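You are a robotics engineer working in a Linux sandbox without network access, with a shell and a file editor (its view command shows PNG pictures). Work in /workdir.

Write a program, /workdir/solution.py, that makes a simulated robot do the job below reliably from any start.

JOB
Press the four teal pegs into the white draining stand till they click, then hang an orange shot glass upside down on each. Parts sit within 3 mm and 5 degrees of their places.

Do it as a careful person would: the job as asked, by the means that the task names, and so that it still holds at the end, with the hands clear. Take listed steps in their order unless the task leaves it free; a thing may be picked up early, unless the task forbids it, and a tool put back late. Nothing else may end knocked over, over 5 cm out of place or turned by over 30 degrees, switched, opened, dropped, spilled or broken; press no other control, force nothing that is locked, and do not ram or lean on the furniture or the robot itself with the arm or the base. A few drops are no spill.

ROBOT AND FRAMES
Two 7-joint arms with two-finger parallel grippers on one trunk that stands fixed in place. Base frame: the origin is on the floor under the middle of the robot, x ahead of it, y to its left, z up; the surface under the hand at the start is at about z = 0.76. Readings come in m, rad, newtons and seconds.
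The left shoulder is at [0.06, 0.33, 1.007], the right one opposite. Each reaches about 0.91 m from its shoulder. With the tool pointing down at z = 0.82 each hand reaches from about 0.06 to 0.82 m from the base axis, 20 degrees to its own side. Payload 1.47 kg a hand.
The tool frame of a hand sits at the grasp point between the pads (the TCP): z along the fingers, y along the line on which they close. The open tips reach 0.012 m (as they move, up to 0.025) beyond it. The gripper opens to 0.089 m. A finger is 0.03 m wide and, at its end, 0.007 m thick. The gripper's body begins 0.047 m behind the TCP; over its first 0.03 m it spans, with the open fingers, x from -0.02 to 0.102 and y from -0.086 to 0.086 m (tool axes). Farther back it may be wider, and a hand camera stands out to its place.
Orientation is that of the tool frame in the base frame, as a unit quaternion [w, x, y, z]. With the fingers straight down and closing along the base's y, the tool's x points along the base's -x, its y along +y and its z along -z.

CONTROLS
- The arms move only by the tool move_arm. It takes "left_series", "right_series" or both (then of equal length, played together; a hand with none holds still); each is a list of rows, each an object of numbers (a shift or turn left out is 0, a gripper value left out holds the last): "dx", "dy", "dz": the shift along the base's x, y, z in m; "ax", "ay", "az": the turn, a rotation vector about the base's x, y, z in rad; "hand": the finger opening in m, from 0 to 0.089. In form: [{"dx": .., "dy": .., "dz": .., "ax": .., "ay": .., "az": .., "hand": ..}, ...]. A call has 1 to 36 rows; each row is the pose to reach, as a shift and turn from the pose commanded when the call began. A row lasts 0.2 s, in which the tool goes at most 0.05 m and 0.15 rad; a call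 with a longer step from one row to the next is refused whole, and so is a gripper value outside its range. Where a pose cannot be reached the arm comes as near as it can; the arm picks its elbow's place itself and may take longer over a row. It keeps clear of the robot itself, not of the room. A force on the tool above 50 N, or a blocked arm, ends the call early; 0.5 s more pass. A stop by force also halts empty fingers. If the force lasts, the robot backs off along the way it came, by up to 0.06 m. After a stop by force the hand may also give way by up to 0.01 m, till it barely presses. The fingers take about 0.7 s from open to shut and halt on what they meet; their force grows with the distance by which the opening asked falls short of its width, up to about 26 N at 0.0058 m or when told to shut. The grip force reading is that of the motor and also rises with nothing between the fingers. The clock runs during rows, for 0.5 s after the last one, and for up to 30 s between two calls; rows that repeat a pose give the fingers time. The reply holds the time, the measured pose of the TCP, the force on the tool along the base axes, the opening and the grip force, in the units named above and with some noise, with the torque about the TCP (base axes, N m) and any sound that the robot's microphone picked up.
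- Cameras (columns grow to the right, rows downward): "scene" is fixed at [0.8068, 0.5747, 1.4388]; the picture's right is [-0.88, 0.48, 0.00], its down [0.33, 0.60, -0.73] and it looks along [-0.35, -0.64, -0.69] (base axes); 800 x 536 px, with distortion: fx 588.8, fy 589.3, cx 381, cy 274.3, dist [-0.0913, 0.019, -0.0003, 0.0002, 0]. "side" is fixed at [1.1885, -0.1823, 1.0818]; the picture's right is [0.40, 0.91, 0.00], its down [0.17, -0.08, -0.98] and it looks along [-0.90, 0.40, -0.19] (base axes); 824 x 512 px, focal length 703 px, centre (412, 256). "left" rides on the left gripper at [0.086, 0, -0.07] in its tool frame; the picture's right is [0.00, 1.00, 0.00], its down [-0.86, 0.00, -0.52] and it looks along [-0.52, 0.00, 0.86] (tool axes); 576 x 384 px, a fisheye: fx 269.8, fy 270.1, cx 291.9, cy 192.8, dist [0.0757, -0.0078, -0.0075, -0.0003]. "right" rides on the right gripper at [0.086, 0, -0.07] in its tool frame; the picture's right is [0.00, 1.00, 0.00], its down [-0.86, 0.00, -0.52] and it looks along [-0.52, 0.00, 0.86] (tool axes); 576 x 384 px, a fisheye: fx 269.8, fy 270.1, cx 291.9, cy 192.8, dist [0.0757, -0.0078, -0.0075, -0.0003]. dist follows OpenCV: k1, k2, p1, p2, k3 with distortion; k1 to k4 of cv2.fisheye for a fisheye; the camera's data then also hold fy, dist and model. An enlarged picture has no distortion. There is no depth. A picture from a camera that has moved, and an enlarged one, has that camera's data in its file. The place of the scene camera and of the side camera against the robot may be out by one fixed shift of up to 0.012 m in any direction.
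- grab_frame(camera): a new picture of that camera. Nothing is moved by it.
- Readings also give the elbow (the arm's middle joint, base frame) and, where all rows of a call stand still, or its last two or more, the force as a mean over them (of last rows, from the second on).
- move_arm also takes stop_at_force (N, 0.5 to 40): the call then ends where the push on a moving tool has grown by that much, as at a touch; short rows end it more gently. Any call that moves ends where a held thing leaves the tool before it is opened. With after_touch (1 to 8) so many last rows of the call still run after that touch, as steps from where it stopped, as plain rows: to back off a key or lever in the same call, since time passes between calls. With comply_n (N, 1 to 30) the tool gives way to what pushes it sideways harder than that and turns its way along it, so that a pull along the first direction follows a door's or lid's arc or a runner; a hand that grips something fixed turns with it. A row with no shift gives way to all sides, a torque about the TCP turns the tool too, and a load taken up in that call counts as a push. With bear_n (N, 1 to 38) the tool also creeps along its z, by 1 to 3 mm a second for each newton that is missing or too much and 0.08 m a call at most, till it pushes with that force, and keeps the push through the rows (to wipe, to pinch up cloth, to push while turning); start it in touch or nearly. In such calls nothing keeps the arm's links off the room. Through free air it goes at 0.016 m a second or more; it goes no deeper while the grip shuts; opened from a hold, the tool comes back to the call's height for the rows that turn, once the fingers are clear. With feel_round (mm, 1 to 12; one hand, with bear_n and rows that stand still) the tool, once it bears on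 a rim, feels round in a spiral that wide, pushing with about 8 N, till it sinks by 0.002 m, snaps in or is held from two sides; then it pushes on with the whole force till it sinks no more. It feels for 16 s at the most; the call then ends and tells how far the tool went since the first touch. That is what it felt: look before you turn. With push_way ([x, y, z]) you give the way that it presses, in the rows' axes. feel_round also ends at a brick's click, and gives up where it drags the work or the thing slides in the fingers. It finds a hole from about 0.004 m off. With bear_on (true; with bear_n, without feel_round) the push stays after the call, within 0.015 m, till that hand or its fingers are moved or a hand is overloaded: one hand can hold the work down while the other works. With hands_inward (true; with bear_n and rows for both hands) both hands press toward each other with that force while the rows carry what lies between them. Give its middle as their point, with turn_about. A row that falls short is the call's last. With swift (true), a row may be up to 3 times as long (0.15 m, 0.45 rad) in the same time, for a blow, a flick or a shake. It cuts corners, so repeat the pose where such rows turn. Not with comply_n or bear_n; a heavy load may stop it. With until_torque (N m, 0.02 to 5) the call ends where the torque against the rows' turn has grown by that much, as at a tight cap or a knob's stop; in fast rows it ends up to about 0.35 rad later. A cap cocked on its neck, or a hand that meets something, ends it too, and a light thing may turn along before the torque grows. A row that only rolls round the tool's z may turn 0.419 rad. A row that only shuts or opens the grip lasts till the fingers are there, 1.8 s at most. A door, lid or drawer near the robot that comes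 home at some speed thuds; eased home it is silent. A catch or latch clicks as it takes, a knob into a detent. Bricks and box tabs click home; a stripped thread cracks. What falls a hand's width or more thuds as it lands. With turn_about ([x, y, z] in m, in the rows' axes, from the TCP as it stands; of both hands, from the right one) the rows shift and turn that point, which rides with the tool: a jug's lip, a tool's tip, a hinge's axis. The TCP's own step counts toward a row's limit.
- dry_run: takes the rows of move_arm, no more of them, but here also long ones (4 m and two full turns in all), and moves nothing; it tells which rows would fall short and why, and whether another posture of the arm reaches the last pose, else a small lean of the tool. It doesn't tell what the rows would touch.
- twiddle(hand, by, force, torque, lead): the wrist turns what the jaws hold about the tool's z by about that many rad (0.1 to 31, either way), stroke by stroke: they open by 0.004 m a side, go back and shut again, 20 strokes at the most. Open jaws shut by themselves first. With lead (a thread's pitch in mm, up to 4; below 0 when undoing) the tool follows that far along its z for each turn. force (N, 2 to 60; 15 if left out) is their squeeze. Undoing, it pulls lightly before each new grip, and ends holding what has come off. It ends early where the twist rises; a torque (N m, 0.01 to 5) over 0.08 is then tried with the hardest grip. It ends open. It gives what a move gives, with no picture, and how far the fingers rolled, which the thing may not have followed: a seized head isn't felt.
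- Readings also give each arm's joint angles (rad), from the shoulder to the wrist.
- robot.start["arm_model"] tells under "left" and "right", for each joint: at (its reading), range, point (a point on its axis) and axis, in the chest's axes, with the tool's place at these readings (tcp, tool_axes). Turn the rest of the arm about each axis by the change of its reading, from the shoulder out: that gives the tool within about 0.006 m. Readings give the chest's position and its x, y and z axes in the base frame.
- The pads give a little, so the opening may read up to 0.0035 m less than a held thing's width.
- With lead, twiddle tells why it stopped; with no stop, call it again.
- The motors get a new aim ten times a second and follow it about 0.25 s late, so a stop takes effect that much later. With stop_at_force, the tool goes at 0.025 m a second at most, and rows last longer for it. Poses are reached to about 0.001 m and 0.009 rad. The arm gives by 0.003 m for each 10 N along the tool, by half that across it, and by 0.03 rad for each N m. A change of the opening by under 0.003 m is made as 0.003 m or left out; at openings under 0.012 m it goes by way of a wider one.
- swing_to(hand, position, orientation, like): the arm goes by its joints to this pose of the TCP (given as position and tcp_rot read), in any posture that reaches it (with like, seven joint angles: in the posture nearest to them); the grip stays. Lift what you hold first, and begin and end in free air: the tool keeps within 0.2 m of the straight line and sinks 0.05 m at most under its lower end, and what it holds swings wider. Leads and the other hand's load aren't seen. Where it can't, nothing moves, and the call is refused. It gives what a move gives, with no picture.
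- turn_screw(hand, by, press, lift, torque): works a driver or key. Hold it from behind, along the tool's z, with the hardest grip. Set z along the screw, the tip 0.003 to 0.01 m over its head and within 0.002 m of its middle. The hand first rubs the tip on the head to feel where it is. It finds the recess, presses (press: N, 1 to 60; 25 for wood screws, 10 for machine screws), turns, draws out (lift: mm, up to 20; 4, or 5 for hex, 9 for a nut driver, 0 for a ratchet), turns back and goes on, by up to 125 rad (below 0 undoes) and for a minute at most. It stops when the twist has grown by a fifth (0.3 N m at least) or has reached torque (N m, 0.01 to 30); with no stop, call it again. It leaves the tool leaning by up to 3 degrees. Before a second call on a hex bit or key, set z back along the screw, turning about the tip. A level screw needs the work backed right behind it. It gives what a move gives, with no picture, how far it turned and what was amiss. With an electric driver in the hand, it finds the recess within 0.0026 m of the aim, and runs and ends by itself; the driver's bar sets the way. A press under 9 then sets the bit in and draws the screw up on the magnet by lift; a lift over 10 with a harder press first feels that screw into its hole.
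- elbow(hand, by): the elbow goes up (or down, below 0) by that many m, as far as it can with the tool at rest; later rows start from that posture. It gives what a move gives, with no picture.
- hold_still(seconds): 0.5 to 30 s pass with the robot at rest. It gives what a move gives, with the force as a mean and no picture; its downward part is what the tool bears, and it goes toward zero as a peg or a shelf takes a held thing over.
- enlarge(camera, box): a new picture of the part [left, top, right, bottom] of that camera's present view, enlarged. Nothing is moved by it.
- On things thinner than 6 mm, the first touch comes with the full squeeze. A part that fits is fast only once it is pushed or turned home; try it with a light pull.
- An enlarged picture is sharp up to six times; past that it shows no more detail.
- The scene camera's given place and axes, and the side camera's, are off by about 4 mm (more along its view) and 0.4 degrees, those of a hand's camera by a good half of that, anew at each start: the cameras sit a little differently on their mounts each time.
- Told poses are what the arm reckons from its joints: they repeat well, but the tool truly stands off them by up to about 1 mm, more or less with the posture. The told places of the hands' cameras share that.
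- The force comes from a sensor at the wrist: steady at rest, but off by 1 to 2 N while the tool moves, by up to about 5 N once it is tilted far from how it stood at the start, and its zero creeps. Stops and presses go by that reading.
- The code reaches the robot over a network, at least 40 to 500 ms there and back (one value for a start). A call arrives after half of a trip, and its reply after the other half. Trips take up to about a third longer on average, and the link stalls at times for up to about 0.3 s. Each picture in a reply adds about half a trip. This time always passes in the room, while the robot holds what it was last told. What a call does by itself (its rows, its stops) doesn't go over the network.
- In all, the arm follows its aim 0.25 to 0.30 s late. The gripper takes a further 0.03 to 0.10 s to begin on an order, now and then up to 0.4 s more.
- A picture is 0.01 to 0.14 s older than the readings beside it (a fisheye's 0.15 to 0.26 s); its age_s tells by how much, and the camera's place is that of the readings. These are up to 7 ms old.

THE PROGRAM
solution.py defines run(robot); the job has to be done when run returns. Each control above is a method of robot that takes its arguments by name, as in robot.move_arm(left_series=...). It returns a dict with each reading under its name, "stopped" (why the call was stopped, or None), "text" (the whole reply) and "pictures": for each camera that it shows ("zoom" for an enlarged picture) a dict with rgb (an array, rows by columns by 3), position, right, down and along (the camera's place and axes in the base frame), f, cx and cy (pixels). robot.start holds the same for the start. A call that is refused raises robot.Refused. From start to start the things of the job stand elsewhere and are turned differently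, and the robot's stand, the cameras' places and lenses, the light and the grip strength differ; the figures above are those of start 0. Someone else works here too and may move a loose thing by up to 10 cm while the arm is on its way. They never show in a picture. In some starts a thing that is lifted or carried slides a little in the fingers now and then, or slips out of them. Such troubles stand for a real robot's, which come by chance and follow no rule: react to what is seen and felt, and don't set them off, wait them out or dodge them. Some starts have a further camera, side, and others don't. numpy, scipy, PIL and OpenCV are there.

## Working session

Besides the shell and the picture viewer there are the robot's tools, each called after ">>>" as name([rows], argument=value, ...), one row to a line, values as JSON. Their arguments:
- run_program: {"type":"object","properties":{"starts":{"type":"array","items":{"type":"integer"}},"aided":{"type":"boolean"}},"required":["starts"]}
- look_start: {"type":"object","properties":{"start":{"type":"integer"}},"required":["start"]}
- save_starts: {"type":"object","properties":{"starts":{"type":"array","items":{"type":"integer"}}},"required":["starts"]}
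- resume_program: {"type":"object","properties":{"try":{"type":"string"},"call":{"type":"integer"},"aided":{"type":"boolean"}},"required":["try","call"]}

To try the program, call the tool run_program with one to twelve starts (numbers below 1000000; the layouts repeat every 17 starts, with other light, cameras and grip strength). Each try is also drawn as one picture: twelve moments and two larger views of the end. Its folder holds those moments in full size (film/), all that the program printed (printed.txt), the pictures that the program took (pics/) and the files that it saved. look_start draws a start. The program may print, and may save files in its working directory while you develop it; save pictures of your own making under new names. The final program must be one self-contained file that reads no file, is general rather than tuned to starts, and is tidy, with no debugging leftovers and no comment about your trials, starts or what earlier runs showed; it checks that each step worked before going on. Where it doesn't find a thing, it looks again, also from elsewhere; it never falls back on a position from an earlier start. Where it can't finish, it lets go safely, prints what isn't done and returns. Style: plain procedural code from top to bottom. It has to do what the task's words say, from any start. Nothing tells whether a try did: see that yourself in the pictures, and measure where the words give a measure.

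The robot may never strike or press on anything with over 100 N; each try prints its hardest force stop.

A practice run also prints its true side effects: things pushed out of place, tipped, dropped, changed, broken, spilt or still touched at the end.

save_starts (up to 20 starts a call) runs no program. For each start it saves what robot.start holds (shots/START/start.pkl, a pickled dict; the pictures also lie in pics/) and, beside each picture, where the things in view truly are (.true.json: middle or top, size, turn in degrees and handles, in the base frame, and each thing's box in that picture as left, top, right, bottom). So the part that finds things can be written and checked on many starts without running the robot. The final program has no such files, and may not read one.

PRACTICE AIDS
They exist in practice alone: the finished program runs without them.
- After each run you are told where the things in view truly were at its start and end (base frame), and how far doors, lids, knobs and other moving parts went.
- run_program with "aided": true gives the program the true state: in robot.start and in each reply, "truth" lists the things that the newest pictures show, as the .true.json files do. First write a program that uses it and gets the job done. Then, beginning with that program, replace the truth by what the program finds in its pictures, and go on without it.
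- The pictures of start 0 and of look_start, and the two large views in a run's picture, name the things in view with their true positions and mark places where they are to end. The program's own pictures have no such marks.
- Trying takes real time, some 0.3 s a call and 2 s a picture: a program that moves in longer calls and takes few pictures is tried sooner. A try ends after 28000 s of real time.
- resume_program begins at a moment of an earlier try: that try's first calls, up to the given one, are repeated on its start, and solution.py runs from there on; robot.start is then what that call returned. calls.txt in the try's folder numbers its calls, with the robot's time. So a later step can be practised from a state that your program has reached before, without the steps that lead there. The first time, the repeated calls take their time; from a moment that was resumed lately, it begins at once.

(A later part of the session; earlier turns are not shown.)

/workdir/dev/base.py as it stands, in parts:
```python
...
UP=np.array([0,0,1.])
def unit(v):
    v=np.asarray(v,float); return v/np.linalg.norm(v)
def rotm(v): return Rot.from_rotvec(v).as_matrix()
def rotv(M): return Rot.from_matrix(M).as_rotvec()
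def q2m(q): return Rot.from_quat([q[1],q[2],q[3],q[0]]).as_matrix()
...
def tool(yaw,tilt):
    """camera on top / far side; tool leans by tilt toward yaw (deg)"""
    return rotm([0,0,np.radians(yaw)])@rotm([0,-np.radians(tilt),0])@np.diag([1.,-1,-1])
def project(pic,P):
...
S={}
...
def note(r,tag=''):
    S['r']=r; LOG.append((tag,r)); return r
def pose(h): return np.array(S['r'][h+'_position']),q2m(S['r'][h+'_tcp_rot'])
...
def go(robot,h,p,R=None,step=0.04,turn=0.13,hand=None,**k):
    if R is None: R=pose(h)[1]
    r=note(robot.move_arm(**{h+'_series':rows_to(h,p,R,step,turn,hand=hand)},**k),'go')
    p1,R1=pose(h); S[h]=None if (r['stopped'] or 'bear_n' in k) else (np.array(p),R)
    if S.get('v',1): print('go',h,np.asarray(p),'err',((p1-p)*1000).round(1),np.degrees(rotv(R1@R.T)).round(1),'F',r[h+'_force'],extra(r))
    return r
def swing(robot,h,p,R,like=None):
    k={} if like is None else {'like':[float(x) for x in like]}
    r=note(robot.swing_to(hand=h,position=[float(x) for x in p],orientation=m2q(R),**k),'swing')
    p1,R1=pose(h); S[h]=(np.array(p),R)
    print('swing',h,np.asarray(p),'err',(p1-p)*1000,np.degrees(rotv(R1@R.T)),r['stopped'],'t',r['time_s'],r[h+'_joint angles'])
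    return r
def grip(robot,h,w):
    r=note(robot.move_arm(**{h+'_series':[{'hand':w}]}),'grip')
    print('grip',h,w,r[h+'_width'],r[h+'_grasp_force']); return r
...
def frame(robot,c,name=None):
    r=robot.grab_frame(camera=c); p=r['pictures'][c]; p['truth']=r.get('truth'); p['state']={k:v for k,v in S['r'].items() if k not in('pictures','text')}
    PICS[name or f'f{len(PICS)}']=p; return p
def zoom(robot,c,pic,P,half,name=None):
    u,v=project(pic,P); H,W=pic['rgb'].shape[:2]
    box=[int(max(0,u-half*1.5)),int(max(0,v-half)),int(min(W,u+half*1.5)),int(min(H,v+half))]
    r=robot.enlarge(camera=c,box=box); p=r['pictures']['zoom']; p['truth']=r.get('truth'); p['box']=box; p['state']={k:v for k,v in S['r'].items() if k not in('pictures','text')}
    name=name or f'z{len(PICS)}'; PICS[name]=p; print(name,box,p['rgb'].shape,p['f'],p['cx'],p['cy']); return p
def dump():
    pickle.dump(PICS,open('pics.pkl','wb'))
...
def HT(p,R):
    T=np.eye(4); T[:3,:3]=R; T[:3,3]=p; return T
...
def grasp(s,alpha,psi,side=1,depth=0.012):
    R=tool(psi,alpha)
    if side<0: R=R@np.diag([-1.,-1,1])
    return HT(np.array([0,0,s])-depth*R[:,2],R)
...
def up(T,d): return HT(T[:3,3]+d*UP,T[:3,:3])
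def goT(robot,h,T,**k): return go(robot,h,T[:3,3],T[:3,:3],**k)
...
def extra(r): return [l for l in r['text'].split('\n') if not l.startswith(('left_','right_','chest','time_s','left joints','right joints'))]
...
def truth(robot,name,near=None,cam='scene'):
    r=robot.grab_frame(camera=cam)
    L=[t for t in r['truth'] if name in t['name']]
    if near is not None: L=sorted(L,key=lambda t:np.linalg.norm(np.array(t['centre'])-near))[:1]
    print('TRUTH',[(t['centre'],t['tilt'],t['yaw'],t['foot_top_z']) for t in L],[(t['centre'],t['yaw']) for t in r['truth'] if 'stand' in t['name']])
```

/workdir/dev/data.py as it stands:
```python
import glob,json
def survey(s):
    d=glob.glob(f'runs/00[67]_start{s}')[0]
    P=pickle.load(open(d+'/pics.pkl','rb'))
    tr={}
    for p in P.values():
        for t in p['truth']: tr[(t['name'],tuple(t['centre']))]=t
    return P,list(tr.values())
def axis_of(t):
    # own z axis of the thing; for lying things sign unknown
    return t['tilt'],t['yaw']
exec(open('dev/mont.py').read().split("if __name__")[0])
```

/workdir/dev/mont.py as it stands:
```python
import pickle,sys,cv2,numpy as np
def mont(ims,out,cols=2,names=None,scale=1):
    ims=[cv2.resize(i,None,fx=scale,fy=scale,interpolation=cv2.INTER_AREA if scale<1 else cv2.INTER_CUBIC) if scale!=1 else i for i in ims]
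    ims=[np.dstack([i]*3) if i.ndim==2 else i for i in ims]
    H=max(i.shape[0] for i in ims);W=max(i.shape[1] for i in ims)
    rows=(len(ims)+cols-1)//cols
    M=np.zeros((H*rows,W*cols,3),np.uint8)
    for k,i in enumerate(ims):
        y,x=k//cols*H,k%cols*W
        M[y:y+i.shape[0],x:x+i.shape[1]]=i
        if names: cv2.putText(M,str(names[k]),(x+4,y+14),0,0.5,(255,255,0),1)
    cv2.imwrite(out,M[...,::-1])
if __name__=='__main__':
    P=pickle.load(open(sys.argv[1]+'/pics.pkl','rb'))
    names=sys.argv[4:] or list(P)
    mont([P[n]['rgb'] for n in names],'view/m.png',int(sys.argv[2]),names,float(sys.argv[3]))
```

View /workdir/view/m.png

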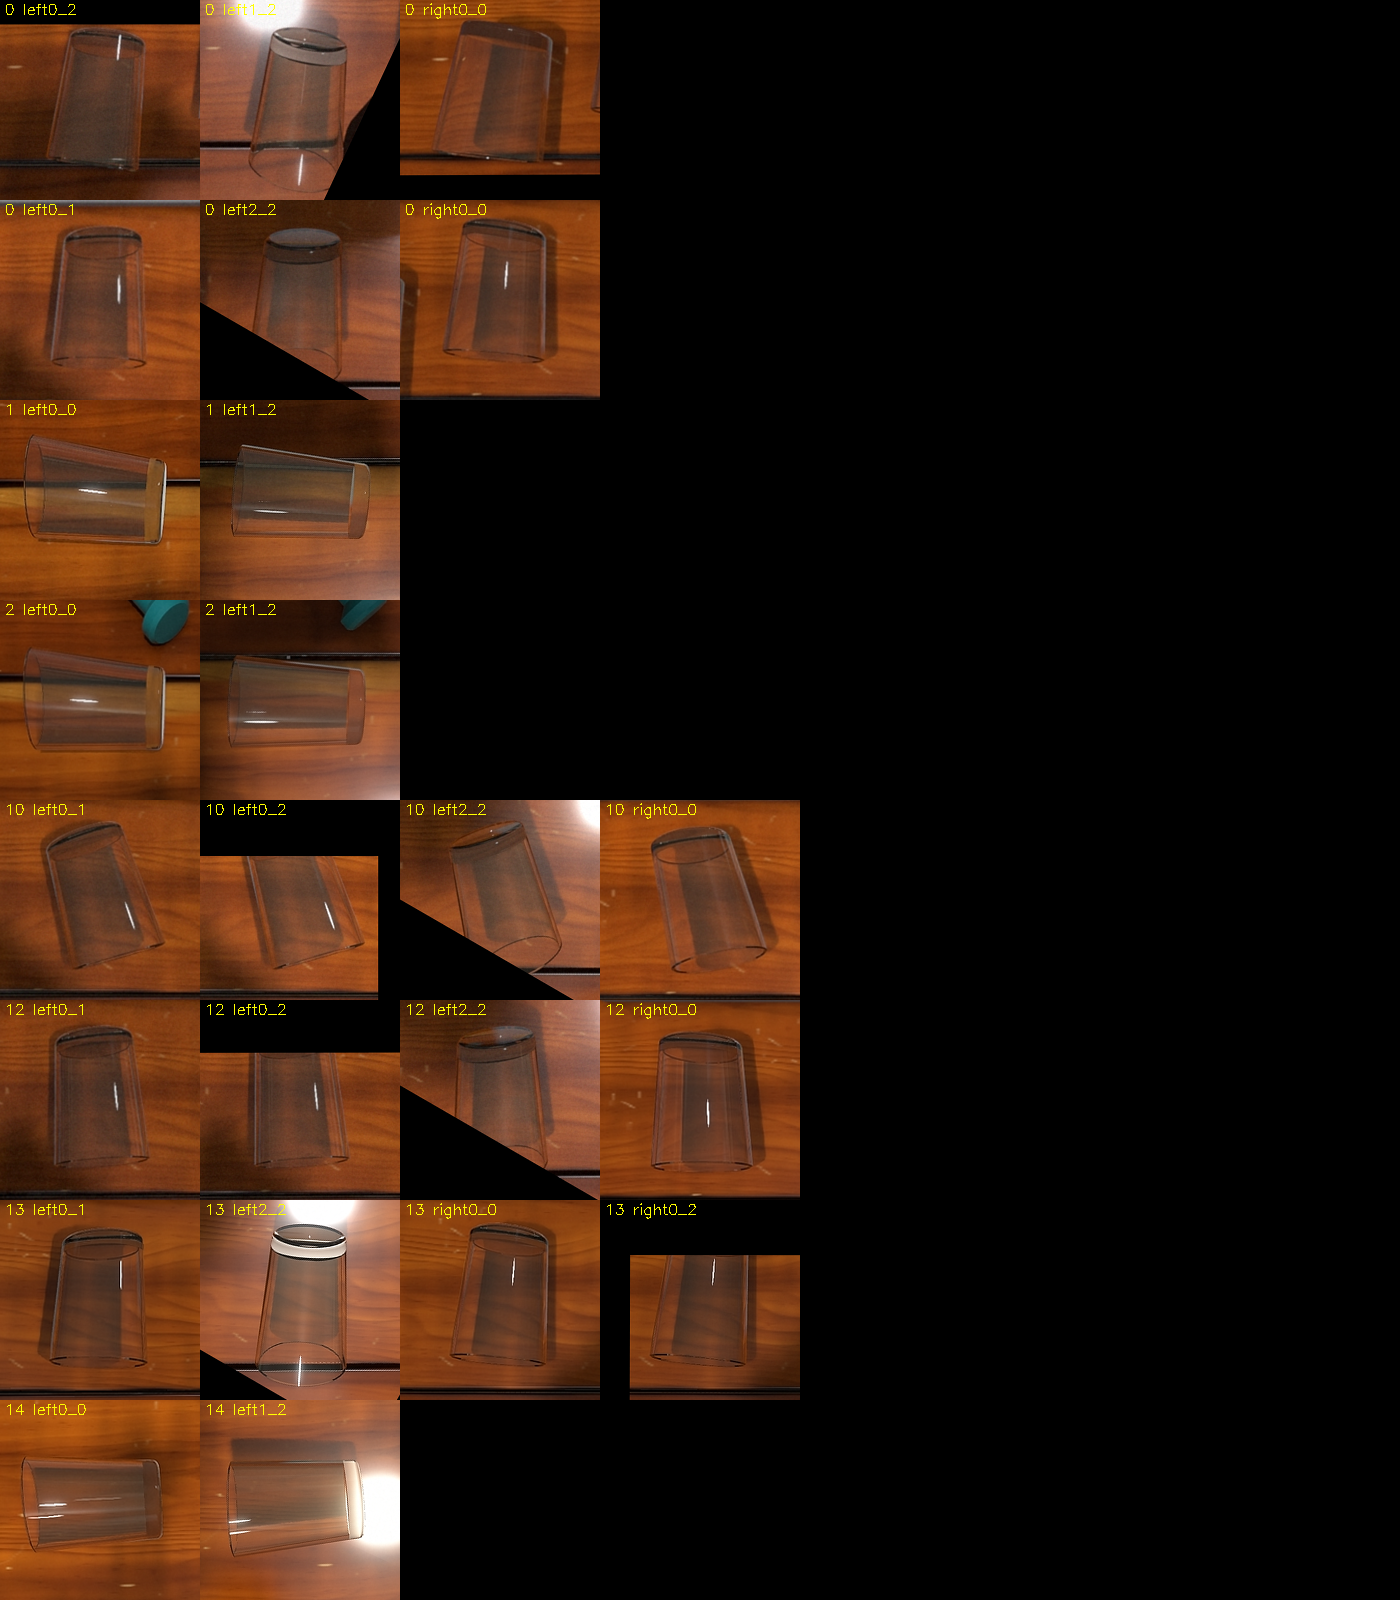

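```bash
cd /workdir; cat > dev/t4.py <<'E'
exec(open('dev/base.py').read()); exec(open('dev/data.py').read())
def tensor(f,s1,s2):
    f=cv2.GaussianBlur(f,(0,0),s1); gx=cv2.Sobel(f,cv2.CV_32F,1,0)/8; gy=cv2.Sobel(f,cv2.CV_32F,0,1)/8
    if f.ndim==2: gx,gy=gx[...,None],gy[...,None]
    J=np.dstack([(gx*gx-gy*gy).sum(2),(2*gx*gy).sum(2),(gx*gx+gy*gy).sum(2)])
    return cv2.GaussianBlur(J,(0,0),s2)
def show(J,eps):
    c,s=J[...,0]/(J[...,2]+eps),J[...,1]/(J[...,2]+eps)
    hsv=np.dstack([(np.arctan2(s,c)/np.pi*90)%180,np.full(c.shape,255),np.hypot(c,s)*255]).astype('u1')
    return cv2.cvtColor(hsv,cv2.COLOR_HSV2RGB)
ims=[]
for s,n in((0,'left0_2'),(14,'left1_2'),(12,'left0_1')):
    P,tr=survey(s); im=P[n]['rgb']; f=im.astype('f4')
    L=np.log(f+20); q=np.sqrt(f+4)
    ims.append(im)
    J=tensor(L,1.0,1.2); ims.append(show(J,4*np.median(J[...,2])))
    ch=np.dstack([L[...,2]-L[...,0],L[...,1]-L[...,0]]); J=tensor(ch,1.0,1.2); ims.append(show(J,4*np.median(J[...,2])))
mont(ims,'view/m.png',3,scale=0.85)
E
python3 dev/t4.py
```

```text
(no output)
```

View /workdir/view/m.png

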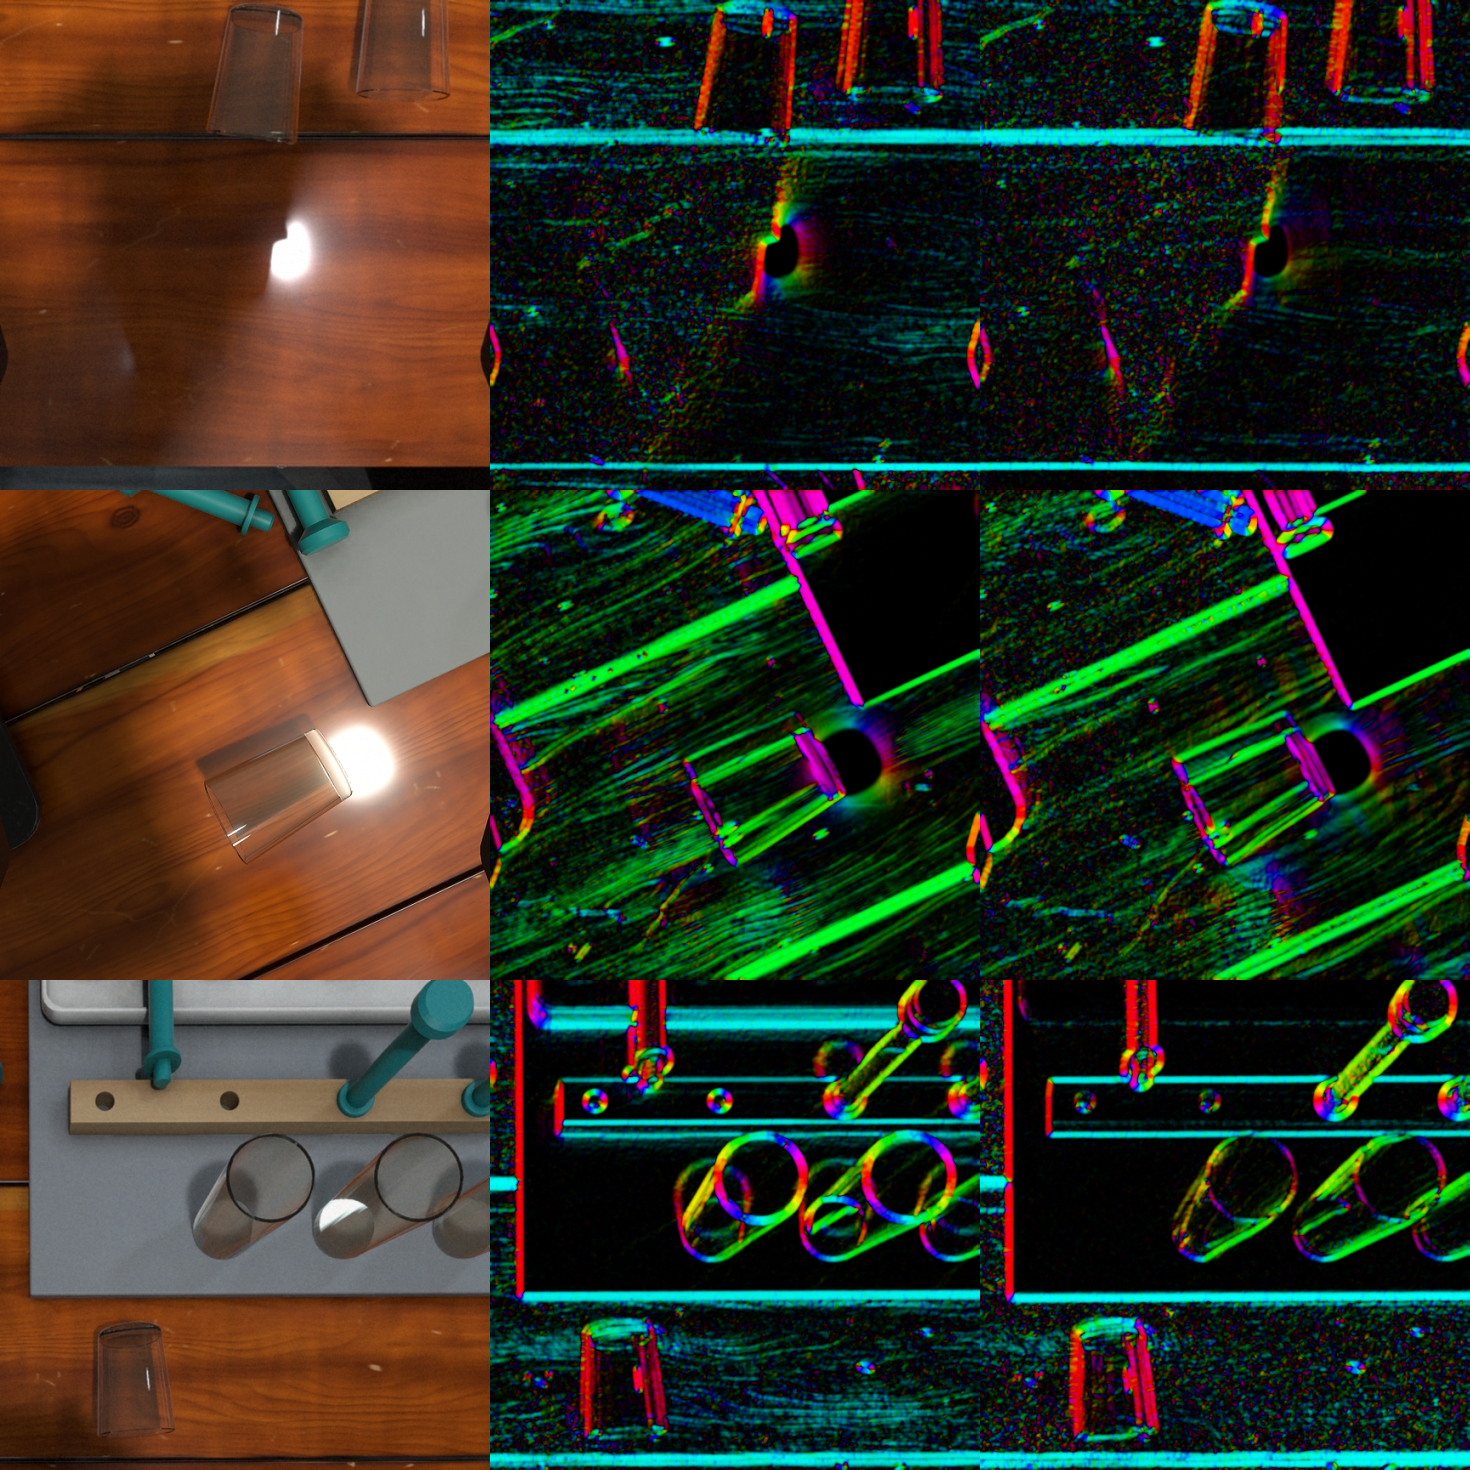

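```bash
cd /workdir; cat > dev/e5.py <<'E'
def run(robot):
    note(robot.start); S['v']=0
    sd=robot.start['pictures']['side']
    go(robot,'right',[0.36,-0.36,1.05])
    h='left'
    sx,sy=0.765,0.08
    if abs(sd['position'][0]-1.1885)<1e-3:
        swing(robot,h,[0.62,0.12,1.06],tool(-28,0),[0.3,0.3,0,1.7,0,1,0]); grip(robot,h,0.022)
        zoom(robot,'side',sd,[0.62,0.12,1.08],55,'ff')
        go(robot,h,[0.62,0.12,1.06],tool(62,0)); zoom(robot,'side',sd,[0.62,0.12,1.08],55,'fs')
        go(robot,h,[0.62,0.12,1.06],tool(-20,30))
        zoom(robot,'side',sd,[0.669,0.118,0.81],55,'peg')
    for y,ys in((0.118,0.194),(0.042,0.118)):
        yaw=-20
        G=grasp(0.0765,30,yaw)
        T=HT([0.669,y,0.771],np.eye(3))@G
        goT(robot,h,up(T,0.12)); grip(robot,h,0.045)
        goT(robot,h,up(T,0.04)); goT(robot,h,T,step=0.01)
        grip(robot,h,0.0)
        goT(robot,h,up(T,0.02),step=0.005); goT(robot,h,up(T,0.10))
        c=np.array([sx,ys,0.789])
        T=HT(c,np.eye(3))@G
        goT(robot,h,up(T,0.09)); goT(robot,h,HT(T[:3,3]+[-0.025,0.009,0.02],T[:3,:3])); p=frame(robot,h,f'ins{y}'); zoom(robot,h,p,c+[-0.01,0,0.01],70,f'insz{y}')
        goT(robot,h,up(T,0.004)); p=frame(robot,h,f'inb{y}'); zoom(robot,h,p,c+[0,0,0.03],55,f'inbz{y}')
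        for k in range(3):
            r=goT(robot,h,up(T,-0.014),step=0.002,stop_at_force=6); print('depth',pose(h)[0]-T[:3,3],r[h+'_force'])
            if pose(h)[0][2]<T[2,3]-0.008: break
        truth(robot,'peg',c,h)
        grip(robot,h,0.045); go(robot,h,pose(h)[0]+[0,0,0.04]); grip(robot,h,0.0); S[h]=None
        R=tool(yaw,30); head=c+[0,0,0.0715]
        tip=head-R@[-0.0135,0,0.0245]
        go(robot,h,tip+[0,0,0.008],R);go(robot,h,tip+[0,0,0.008],R)
        r=go(robot,h,tip-[0,0,0.006],R,step=0.002,stop_at_force=3); print('touch',pose(h)[0]-tip)
        if y==0.118: zoom(robot,'side',sd,head,45,'press'); zoom(robot,'side',sd,c,45,'boss')
        cp,cR=pose(h)
        for k in range(30):
            p1,R1=pose(h)
            cp=cp+np.r_[(tip-p1)[:2]*0.8,-0.0015]; cR=rotm(0.8*rotv(R@R1.T))@cR
            r=go(robot,h,cp,cR); print(k,((pose(h)[0]-tip)*1000).round(1),((cp-tip)*1000).round(1),r[h+'_force'],extra(r))
            if r[h+'_force'][2]>40 or 'snap' in r['text']: break
        truth(robot,'peg',c,h)
        go(robot,h,tip+[0,0,0.01],R,step=0.004); go(robot,h,tip+[0,0,0.08],R); print(pose(h)[0]-tip); truth(robot,'peg',c,h)
    dump()
E
cat dev/base.py dev/e5.py > solution.py
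```

```text
(no output)
```

>>> run_program(starts=[0], aided=true)

```text
start 0: the program ran to its end; ended at 118 s after 106 calls; force stops 0; side effects: none; picture: runs/008_start0/film.png
truly, at the start (base frame, m): orange shot glass middle [0.482, 0.243, 0.781], turned 80.0 degrees; orange shot glass middle [0.503, 0.169, 0.781], turned -94.0 degrees; orange shot glass middle [0.595, 0.042, 0.801], turned -90.0 degrees; orange shot glass middle [0.595, -0.034, 0.801], turned -90.0 degrees; teal peg middle [0.692, 0.24, 0.777], turned 41.0 degrees; teal peg middle [0.669, 0.118, 0.811], turned -90.0 degrees; teal peg middle [0.669, 0.042, 0.811], turned -90.0 degrees; teal peg middle [0.669, -0.034, 0.811], turned -90.0 degrees; kitchen scale tare button middle [0.594, 0.445, 0.779], slid to -0.0 (shut 0.0, open 0.002)
truly, at the end (base frame, m): orange shot glass middle [0.482, 0.243, 0.781], turned 80.0 degrees; orange shot glass middle [0.503, 0.169, 0.781], turned -94.0 degrees; orange shot glass middle [0.595, 0.042, 0.801], turned -90.0 degrees; orange shot glass middle [0.595, -0.034, 0.801], turned -90.0 degrees; teal peg middle [0.692, 0.24, 0.777], turned 41.0 degrees; teal peg middle [0.765, 0.194, 0.819], turned -91.0 degrees; teal peg middle [0.765, 0.118, 0.819], turned -90.0 degrees; teal peg middle [0.669, -0.034, 0.811], turned -90.0 degrees; white draining stand middle [0.765, 0.08, 0.779], turned -90.0 degrees; grey work board middle [0.69, 0.08, 0.771], turned -90.0 degrees; measuring jug middle [0.91, -0.05, 0.832], turned -100.0 degrees; ink pad middle [1.043, 0.01, 0.768], turned -90.0 degrees; shot glass middle [0.934, 0.403, 0.794], turned 115.0 degrees; shot glass middle [0.987, 0.405, 0.794], turned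 136.0 degrees; spare carton top flap middle [0.875, 0.477, 0.828], turned to -0.0 degrees (shut 0.0, open 100.0); spare carton front wall middle [0.849, 0.476, 0.795], turned to -0.0 degrees (shut 0.0, open 90.0)
truly, parts that move: kitchen scale tare button slides from 0 (shut) to 2 (open) mm: -0 at the start, -0 to -0 on the way, -0 at the end; spare carton front wall turns from 0 (shut) to 90 (open) degrees: -0 at the start, -0 to -0 on the way, -0 at the end; spare carton top flap turns from 0 (shut) to 100 (open) degrees: -0 at the start, -0 to -0 on the way, -0 at the end; spare carton lid turns from 0 (shut) to 100 (open) degrees: -0 at the start, -0 to -0 on the way, -0 at the end
 [ -5.4   1.  -25.4] [-0.3, -1.0, 24.1] []
17 [ 0.4  0.1 -0.4] [ -5.6   0.8 -26.9] [-0.4, -1.2, 26.0] []
18 [ 0.6 -0.7 -0.4] [ -6.    0.7 -28.4] [-0.3, -0.8, 26.9] []
19 [ 0.8 -0.2 -0.5] [ -6.5   1.3 -29.9] [-0.3, -1.1, 28.7] []
20 [ 0.  -0.1 -0.3] [ -7.1   1.4 -31.4] [0.0, -1.1, 29.4] []
21 [ 0.  -0.2 -1.4] [ -7.2   1.5 -32.9] [-1.6, -1.5, 31.0] ['heard: snap']
TRUTH [([0.765, 0.194, 0.819], 0, -91.0, [0.778, 0.859])] [([0.765, 0.08, 0.779], -90.0)]
[-0.0001  0.      0.0805]
TRUTH [([0.765, 0.194, 0.819], 0, -91.0, [0.778, 0.859])] [([0.765, 0.08, 0.779], -90.0)]
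grip left 0.045 0.0454 0.1
grip left 0.0 0.0266 25.8
insz0.042 [189, 137, 399, 277] (576, 576, 3) 692.0 281.5 247.7
inbz0.042 [208, 185, 373, 295] (576, 576, 3) 883.5 292.8 122.4
depth [ 0.0007 -0.0002 -0.0095] [-1.5, -0.2, 4.9]
TRUTH [([0.766, 0.118, 0.82], 0, -90.0, [0.779, 0.86])] [([0.765, 0.08, 0.779], -90.0)]
grip left 0.045 0.0454 0.0
grip left 0.0 0.0 21.3
touch [0.0004 0.0005 0.0003]
0 [ 0.2 -0.4  0. ] [ 0.1  0.1 -1.2] [0.6, -0.5, 3.1] []
1 [ 0.6 -0.3 -0.1] [-0.1  0.4 -2.7] [0.2, -0.6, 3.9] []
2 [ 0.3 -0.6 -0.1] [-0.6  0.6 -4.2] [0.2, -0.9, 5.8] []
3 [-0.2 -0.1 -0.1] [-0.9  1.1 -5.7] [0.7, -1.1, 6.3] []
4 [ 0.4 -0.3 -0.1] [-0.7  1.2 -7.2] [0.1, -0.9, 7.5] []
5 [ 0.6  0.  -0.2] [-1.1  1.4 -8.7] [0.1, -0.9, 8.9] []
6 [ 1.1 -0.1  0. ] [ -1.6   1.4 -10.2] [-0.1, -1.1, 9.9] []
7 [ 0.5 -0.2  0.2] [ -2.5   1.5 -11.7] [0.2, -0.8, 11.8] []
8 [-0.4  0.  -0.1] [ -2.9   1.6 -13.2] [1.0, -1.4, 13.0] []
9 [ 0.6  0.4 -0.1] [ -2.6   1.6 -14.7] [0.0, -1.1, 14.3] []
10 [ 0.5  0.  -0.1] [ -3.1   1.3 -16.2] [-0.1, -0.9, 15.3] []
11 [ 0.4  0.1 -0.1] [ -3.5   1.3 -17.7] [0.1, -0.8, 16.9] []
12 [ 0.7  0.2 -0.1] [ -3.8   1.2 -19.2] [-0.2, -0.4, 18.0] []
13 [ 0.  -0.7 -0.2] [ -4.4   1.  -20.7] [0.3, -0.4, 19.4] []
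14 [ 0.4 -0.3 -0.2] [ -4.4   1.6 -22.2] [0.2, -0.8, 20.3] []
15 [ 0.2 -0.2 -0.2] [ -4.8   1.8 -23.7] [0.3, -1.3, 22.3] []
16 [ 0.2 -0.2 -0.2] [ -5.    2.  -25.2] [0.1, -1.1, 23.2] []
17 [ 0.8  0.  -0.2] [ -5.1   2.1 -26.7] [-0.2, -0.8, 24.8] []
18 [ 0.4 -0.3 -0.1] [ -5.8   2.1 -28.2] [0.0, -0.9, 25.7] []
19 [ 0.9  0.2 -0.1] [ -6.1   2.4 -29.7] [-0.2, -1.0, 27.5] []
20 [ 0.2 -0.1 -0.2] [ -6.9   2.2 -31.2] [-0.3, -0.9, 28.3] []
21 [ 0.3  0.1 -1.3] [ -7.1   2.3 -32.7] [-0.4, -0.4, 29.1] ['heard: snap']
TRUTH [([0.765, 0.118, 0.819], 0, -90.0, [0.778, 0.859])] [([0.765, 0.08, 0.779], -90.0)]
[ 0.     -0.0007  0.0795]
TRUTH [([0.765, 0.118, 0.819], 0, -90.0, [0.778, 0.859])] [([0.765, 0.08, 0.779], -90.0)]
```

```bash
cd /workdir; grep -v "^grip\|^swing\|^[a-z.0-9]* \[[0-9]*, " runs/008_start0/printed.txt | cut -c1-150 | head -32; cat > dev/t5.py <<'E'
exec(open('dev/base.py').read()); exec(open('dev/data.py').read())
P=pickle.load(open('runs/008_start0/pics.pkl','rb')); P0=pickle.load(open('runs/003_start0/pics.pkl','rb'))
def rect(p,o,ex,ey,w,h,res=0.0002,gain=1,grid=0.005):
    ex,ey=unit(ex),unit(ey); gx=np.arange(-w/2,w/2,res); gy=np.arange(-h/2,h/2,res)
    X=np.asarray(o)+gx[None,:,None]*ex+gy[:,None,None]*ey
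    uv=project(p,X).astype('f4'); im=cv2.remap(p['rgb'],uv[...,0],uv[...,1],cv2.INTER_CUBIC)
    im=(255*(im/255.)**gain).astype('u1')
    for a in np.arange(-20,21)*grid:
        for b in np.arange(-20,21)*grid:
            u,v=int(round((a+w/2)/res)),int(round((b+h/2)/res))
            if 0<=u<im.shape[1] and 0<=v<im.shape[0]: cv2.circle(im,(u,v),2 if a==0 and b==0 else 1,(255,255,0) if a and b else (255,0,0),-1)
    return im
ims=[]
for n,ax in(('ff',1),('fs',0)):
    s=P[n]['state']; R=q2m(s['left_tcp_rot']); ims.append(rect(P[n],np.array(s['left_position'])-0.02*R[:,2],R[:,ax],R[:,2],0.13,0.10,gain=0.45))
a=np.array([np.cos(np.radians(131))*0.9945,np.sin(np.radians(131))*0.9945,-0.1045]); a[2]=-0.1045
ims.append(rect(P0['peg_l1'],[0.692,0.24,0.777],a,np.cross(a,UP),0.13,0.10))
ims.append(rect(P['inbz0.118'] if 0 else P0['stand_l2'],[0.72,0.194,0.779],[0,-1,0],[-1,0,0],0.13,0.10+0.1,0.0004,grid=0.01))
mont(ims,'view/m.png',2)
E
python3 dev/t5.py
```

```text
depth [ 0.0007 -0.0005 -0.01  ] [-1.3, -0.6, 4.8]
TRUTH [([0.765, 0.194, 0.82], 0, -90.0, [0.779, 0.86])] [([0.765, 0.08, 0.779], -90.0)]
touch [-0.0001 -0.0002  0.0001]
0 [ 0.2 -0.3  0.1] [-0.  -0.  -1.4] [0.0, -0.9, 2.1] []
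1 [0.4 0.2 0. ] [-0.2  0.2 -2.9] [-0.2, -1.2, 4.5] []
2 [ 0.7 -0.3  0.2] [-0.5  0.  -4.4] [-0.2, -0.9, 6.1] []
3 [-0.4  0.   0.1] [-1.1  0.3 -5.9] [0.3, -1.0, 6.6] []
4 [ 0.1 -0.2  0. ] [-0.8  0.3 -7.4] [-0.2, -1.0, 7.8] []
5 [ 0.7 -0.3 -0.1] [-0.9  0.4 -8.9] [-0.9, -1.0, 9.8] []
6 [ 0.5 -0.3 -0.1] [ -1.5   0.6 -10.4] [-0.7, -0.8, 10.9] []
7 [ 0.2  0.1 -0.1] [ -1.9   0.9 -11.9] [-0.5, -1.4, 12.3] []
8 [ 0.5 -0.3 -0.1] [ -2.1   0.8 -13.4] [-0.5, -0.3, 13.4] []
9 [ 0.6 -0.2 -0.2] [ -2.5   1.  -14.9] [-0.9, -0.9, 15.1] []
10 [ 0.2  0.2 -0.1] [ -3.    1.2 -16.4] [-0.2, -1.1, 15.9] []
11 [ 0.7  0.1 -0.1] [ -3.2   1.  -17.9] [-0.8, -1.1, 17.9] []
12 [ 0.7  0.2 -0.3] [ -3.8   0.9 -19.4] [-1.0, -1.2, 19.1] []
13 [ 0.4 -0.1 -0.3] [ -4.4   0.7 -20.9] [-0.7, -0.7, 20.2] []
14 [ 0.3  0.  -0.3] [ -4.7   0.8 -22.4] [-0.5, -0.9, 21.6] []
15 [ 0.5 -0.2 -0.3] [ -5.    0.8 -23.9] [-0.6, -0.9, 23.3] []
16 [ 0.3  0.2 -0.4] [ -5.4   1.  -25.4] [-0.3, -1.0, 24.1] []
17 [ 0.4  0.1 -0.4] [ -5.6   0.8 -26.9] [-0.4, -1.2, 26.0] []
18 [ 0.6 -0.7 -0.4] [ -6.    0.7 -28.4] [-0.3, -0.8, 26.9] []
19 [ 0.8 -0.2 -0.5] [ -6.5   1.3 -29.9] [-0.3, -1.1, 28.7] []
20 [ 0.  -0.1 -0.3] [ -7.1   1.4 -31.4] [0.0, -1.1, 29.4] []
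21 [ 0.  -0.2 -1.4] [ -7.2   1.5 -32.9] [-1.6, -1.5, 31.0] ['heard: snap']
TRUTH [([0.765, 0.194, 0.819], 0, -91.0, [0.778, 0.859])] [([0.765, 0.08, 0.779], -90.0)]
[-0.0001  0.      0.0805]
TRUTH [([0.765, 0.194, 0.819], 0, -91.0, [0.778, 0.859])] [([0.765, 0.08, 0.779], -90.0)]
depth [ 0.0007 -0.0002 -0.0095] [-1.5, -0.2, 4.9]
TRUTH [([0.766, 0.118, 0.82], 0, -90.0, [0.779, 0.86])] [([0.765, 0.08, 0.779], -90.0)]
touch [0.0004 0.0005 0.0003]
0 [ 0.2 -0.4  0. ] [ 0.1  0.1 -1.2] [0.6, -0.5, 3.1] []
```

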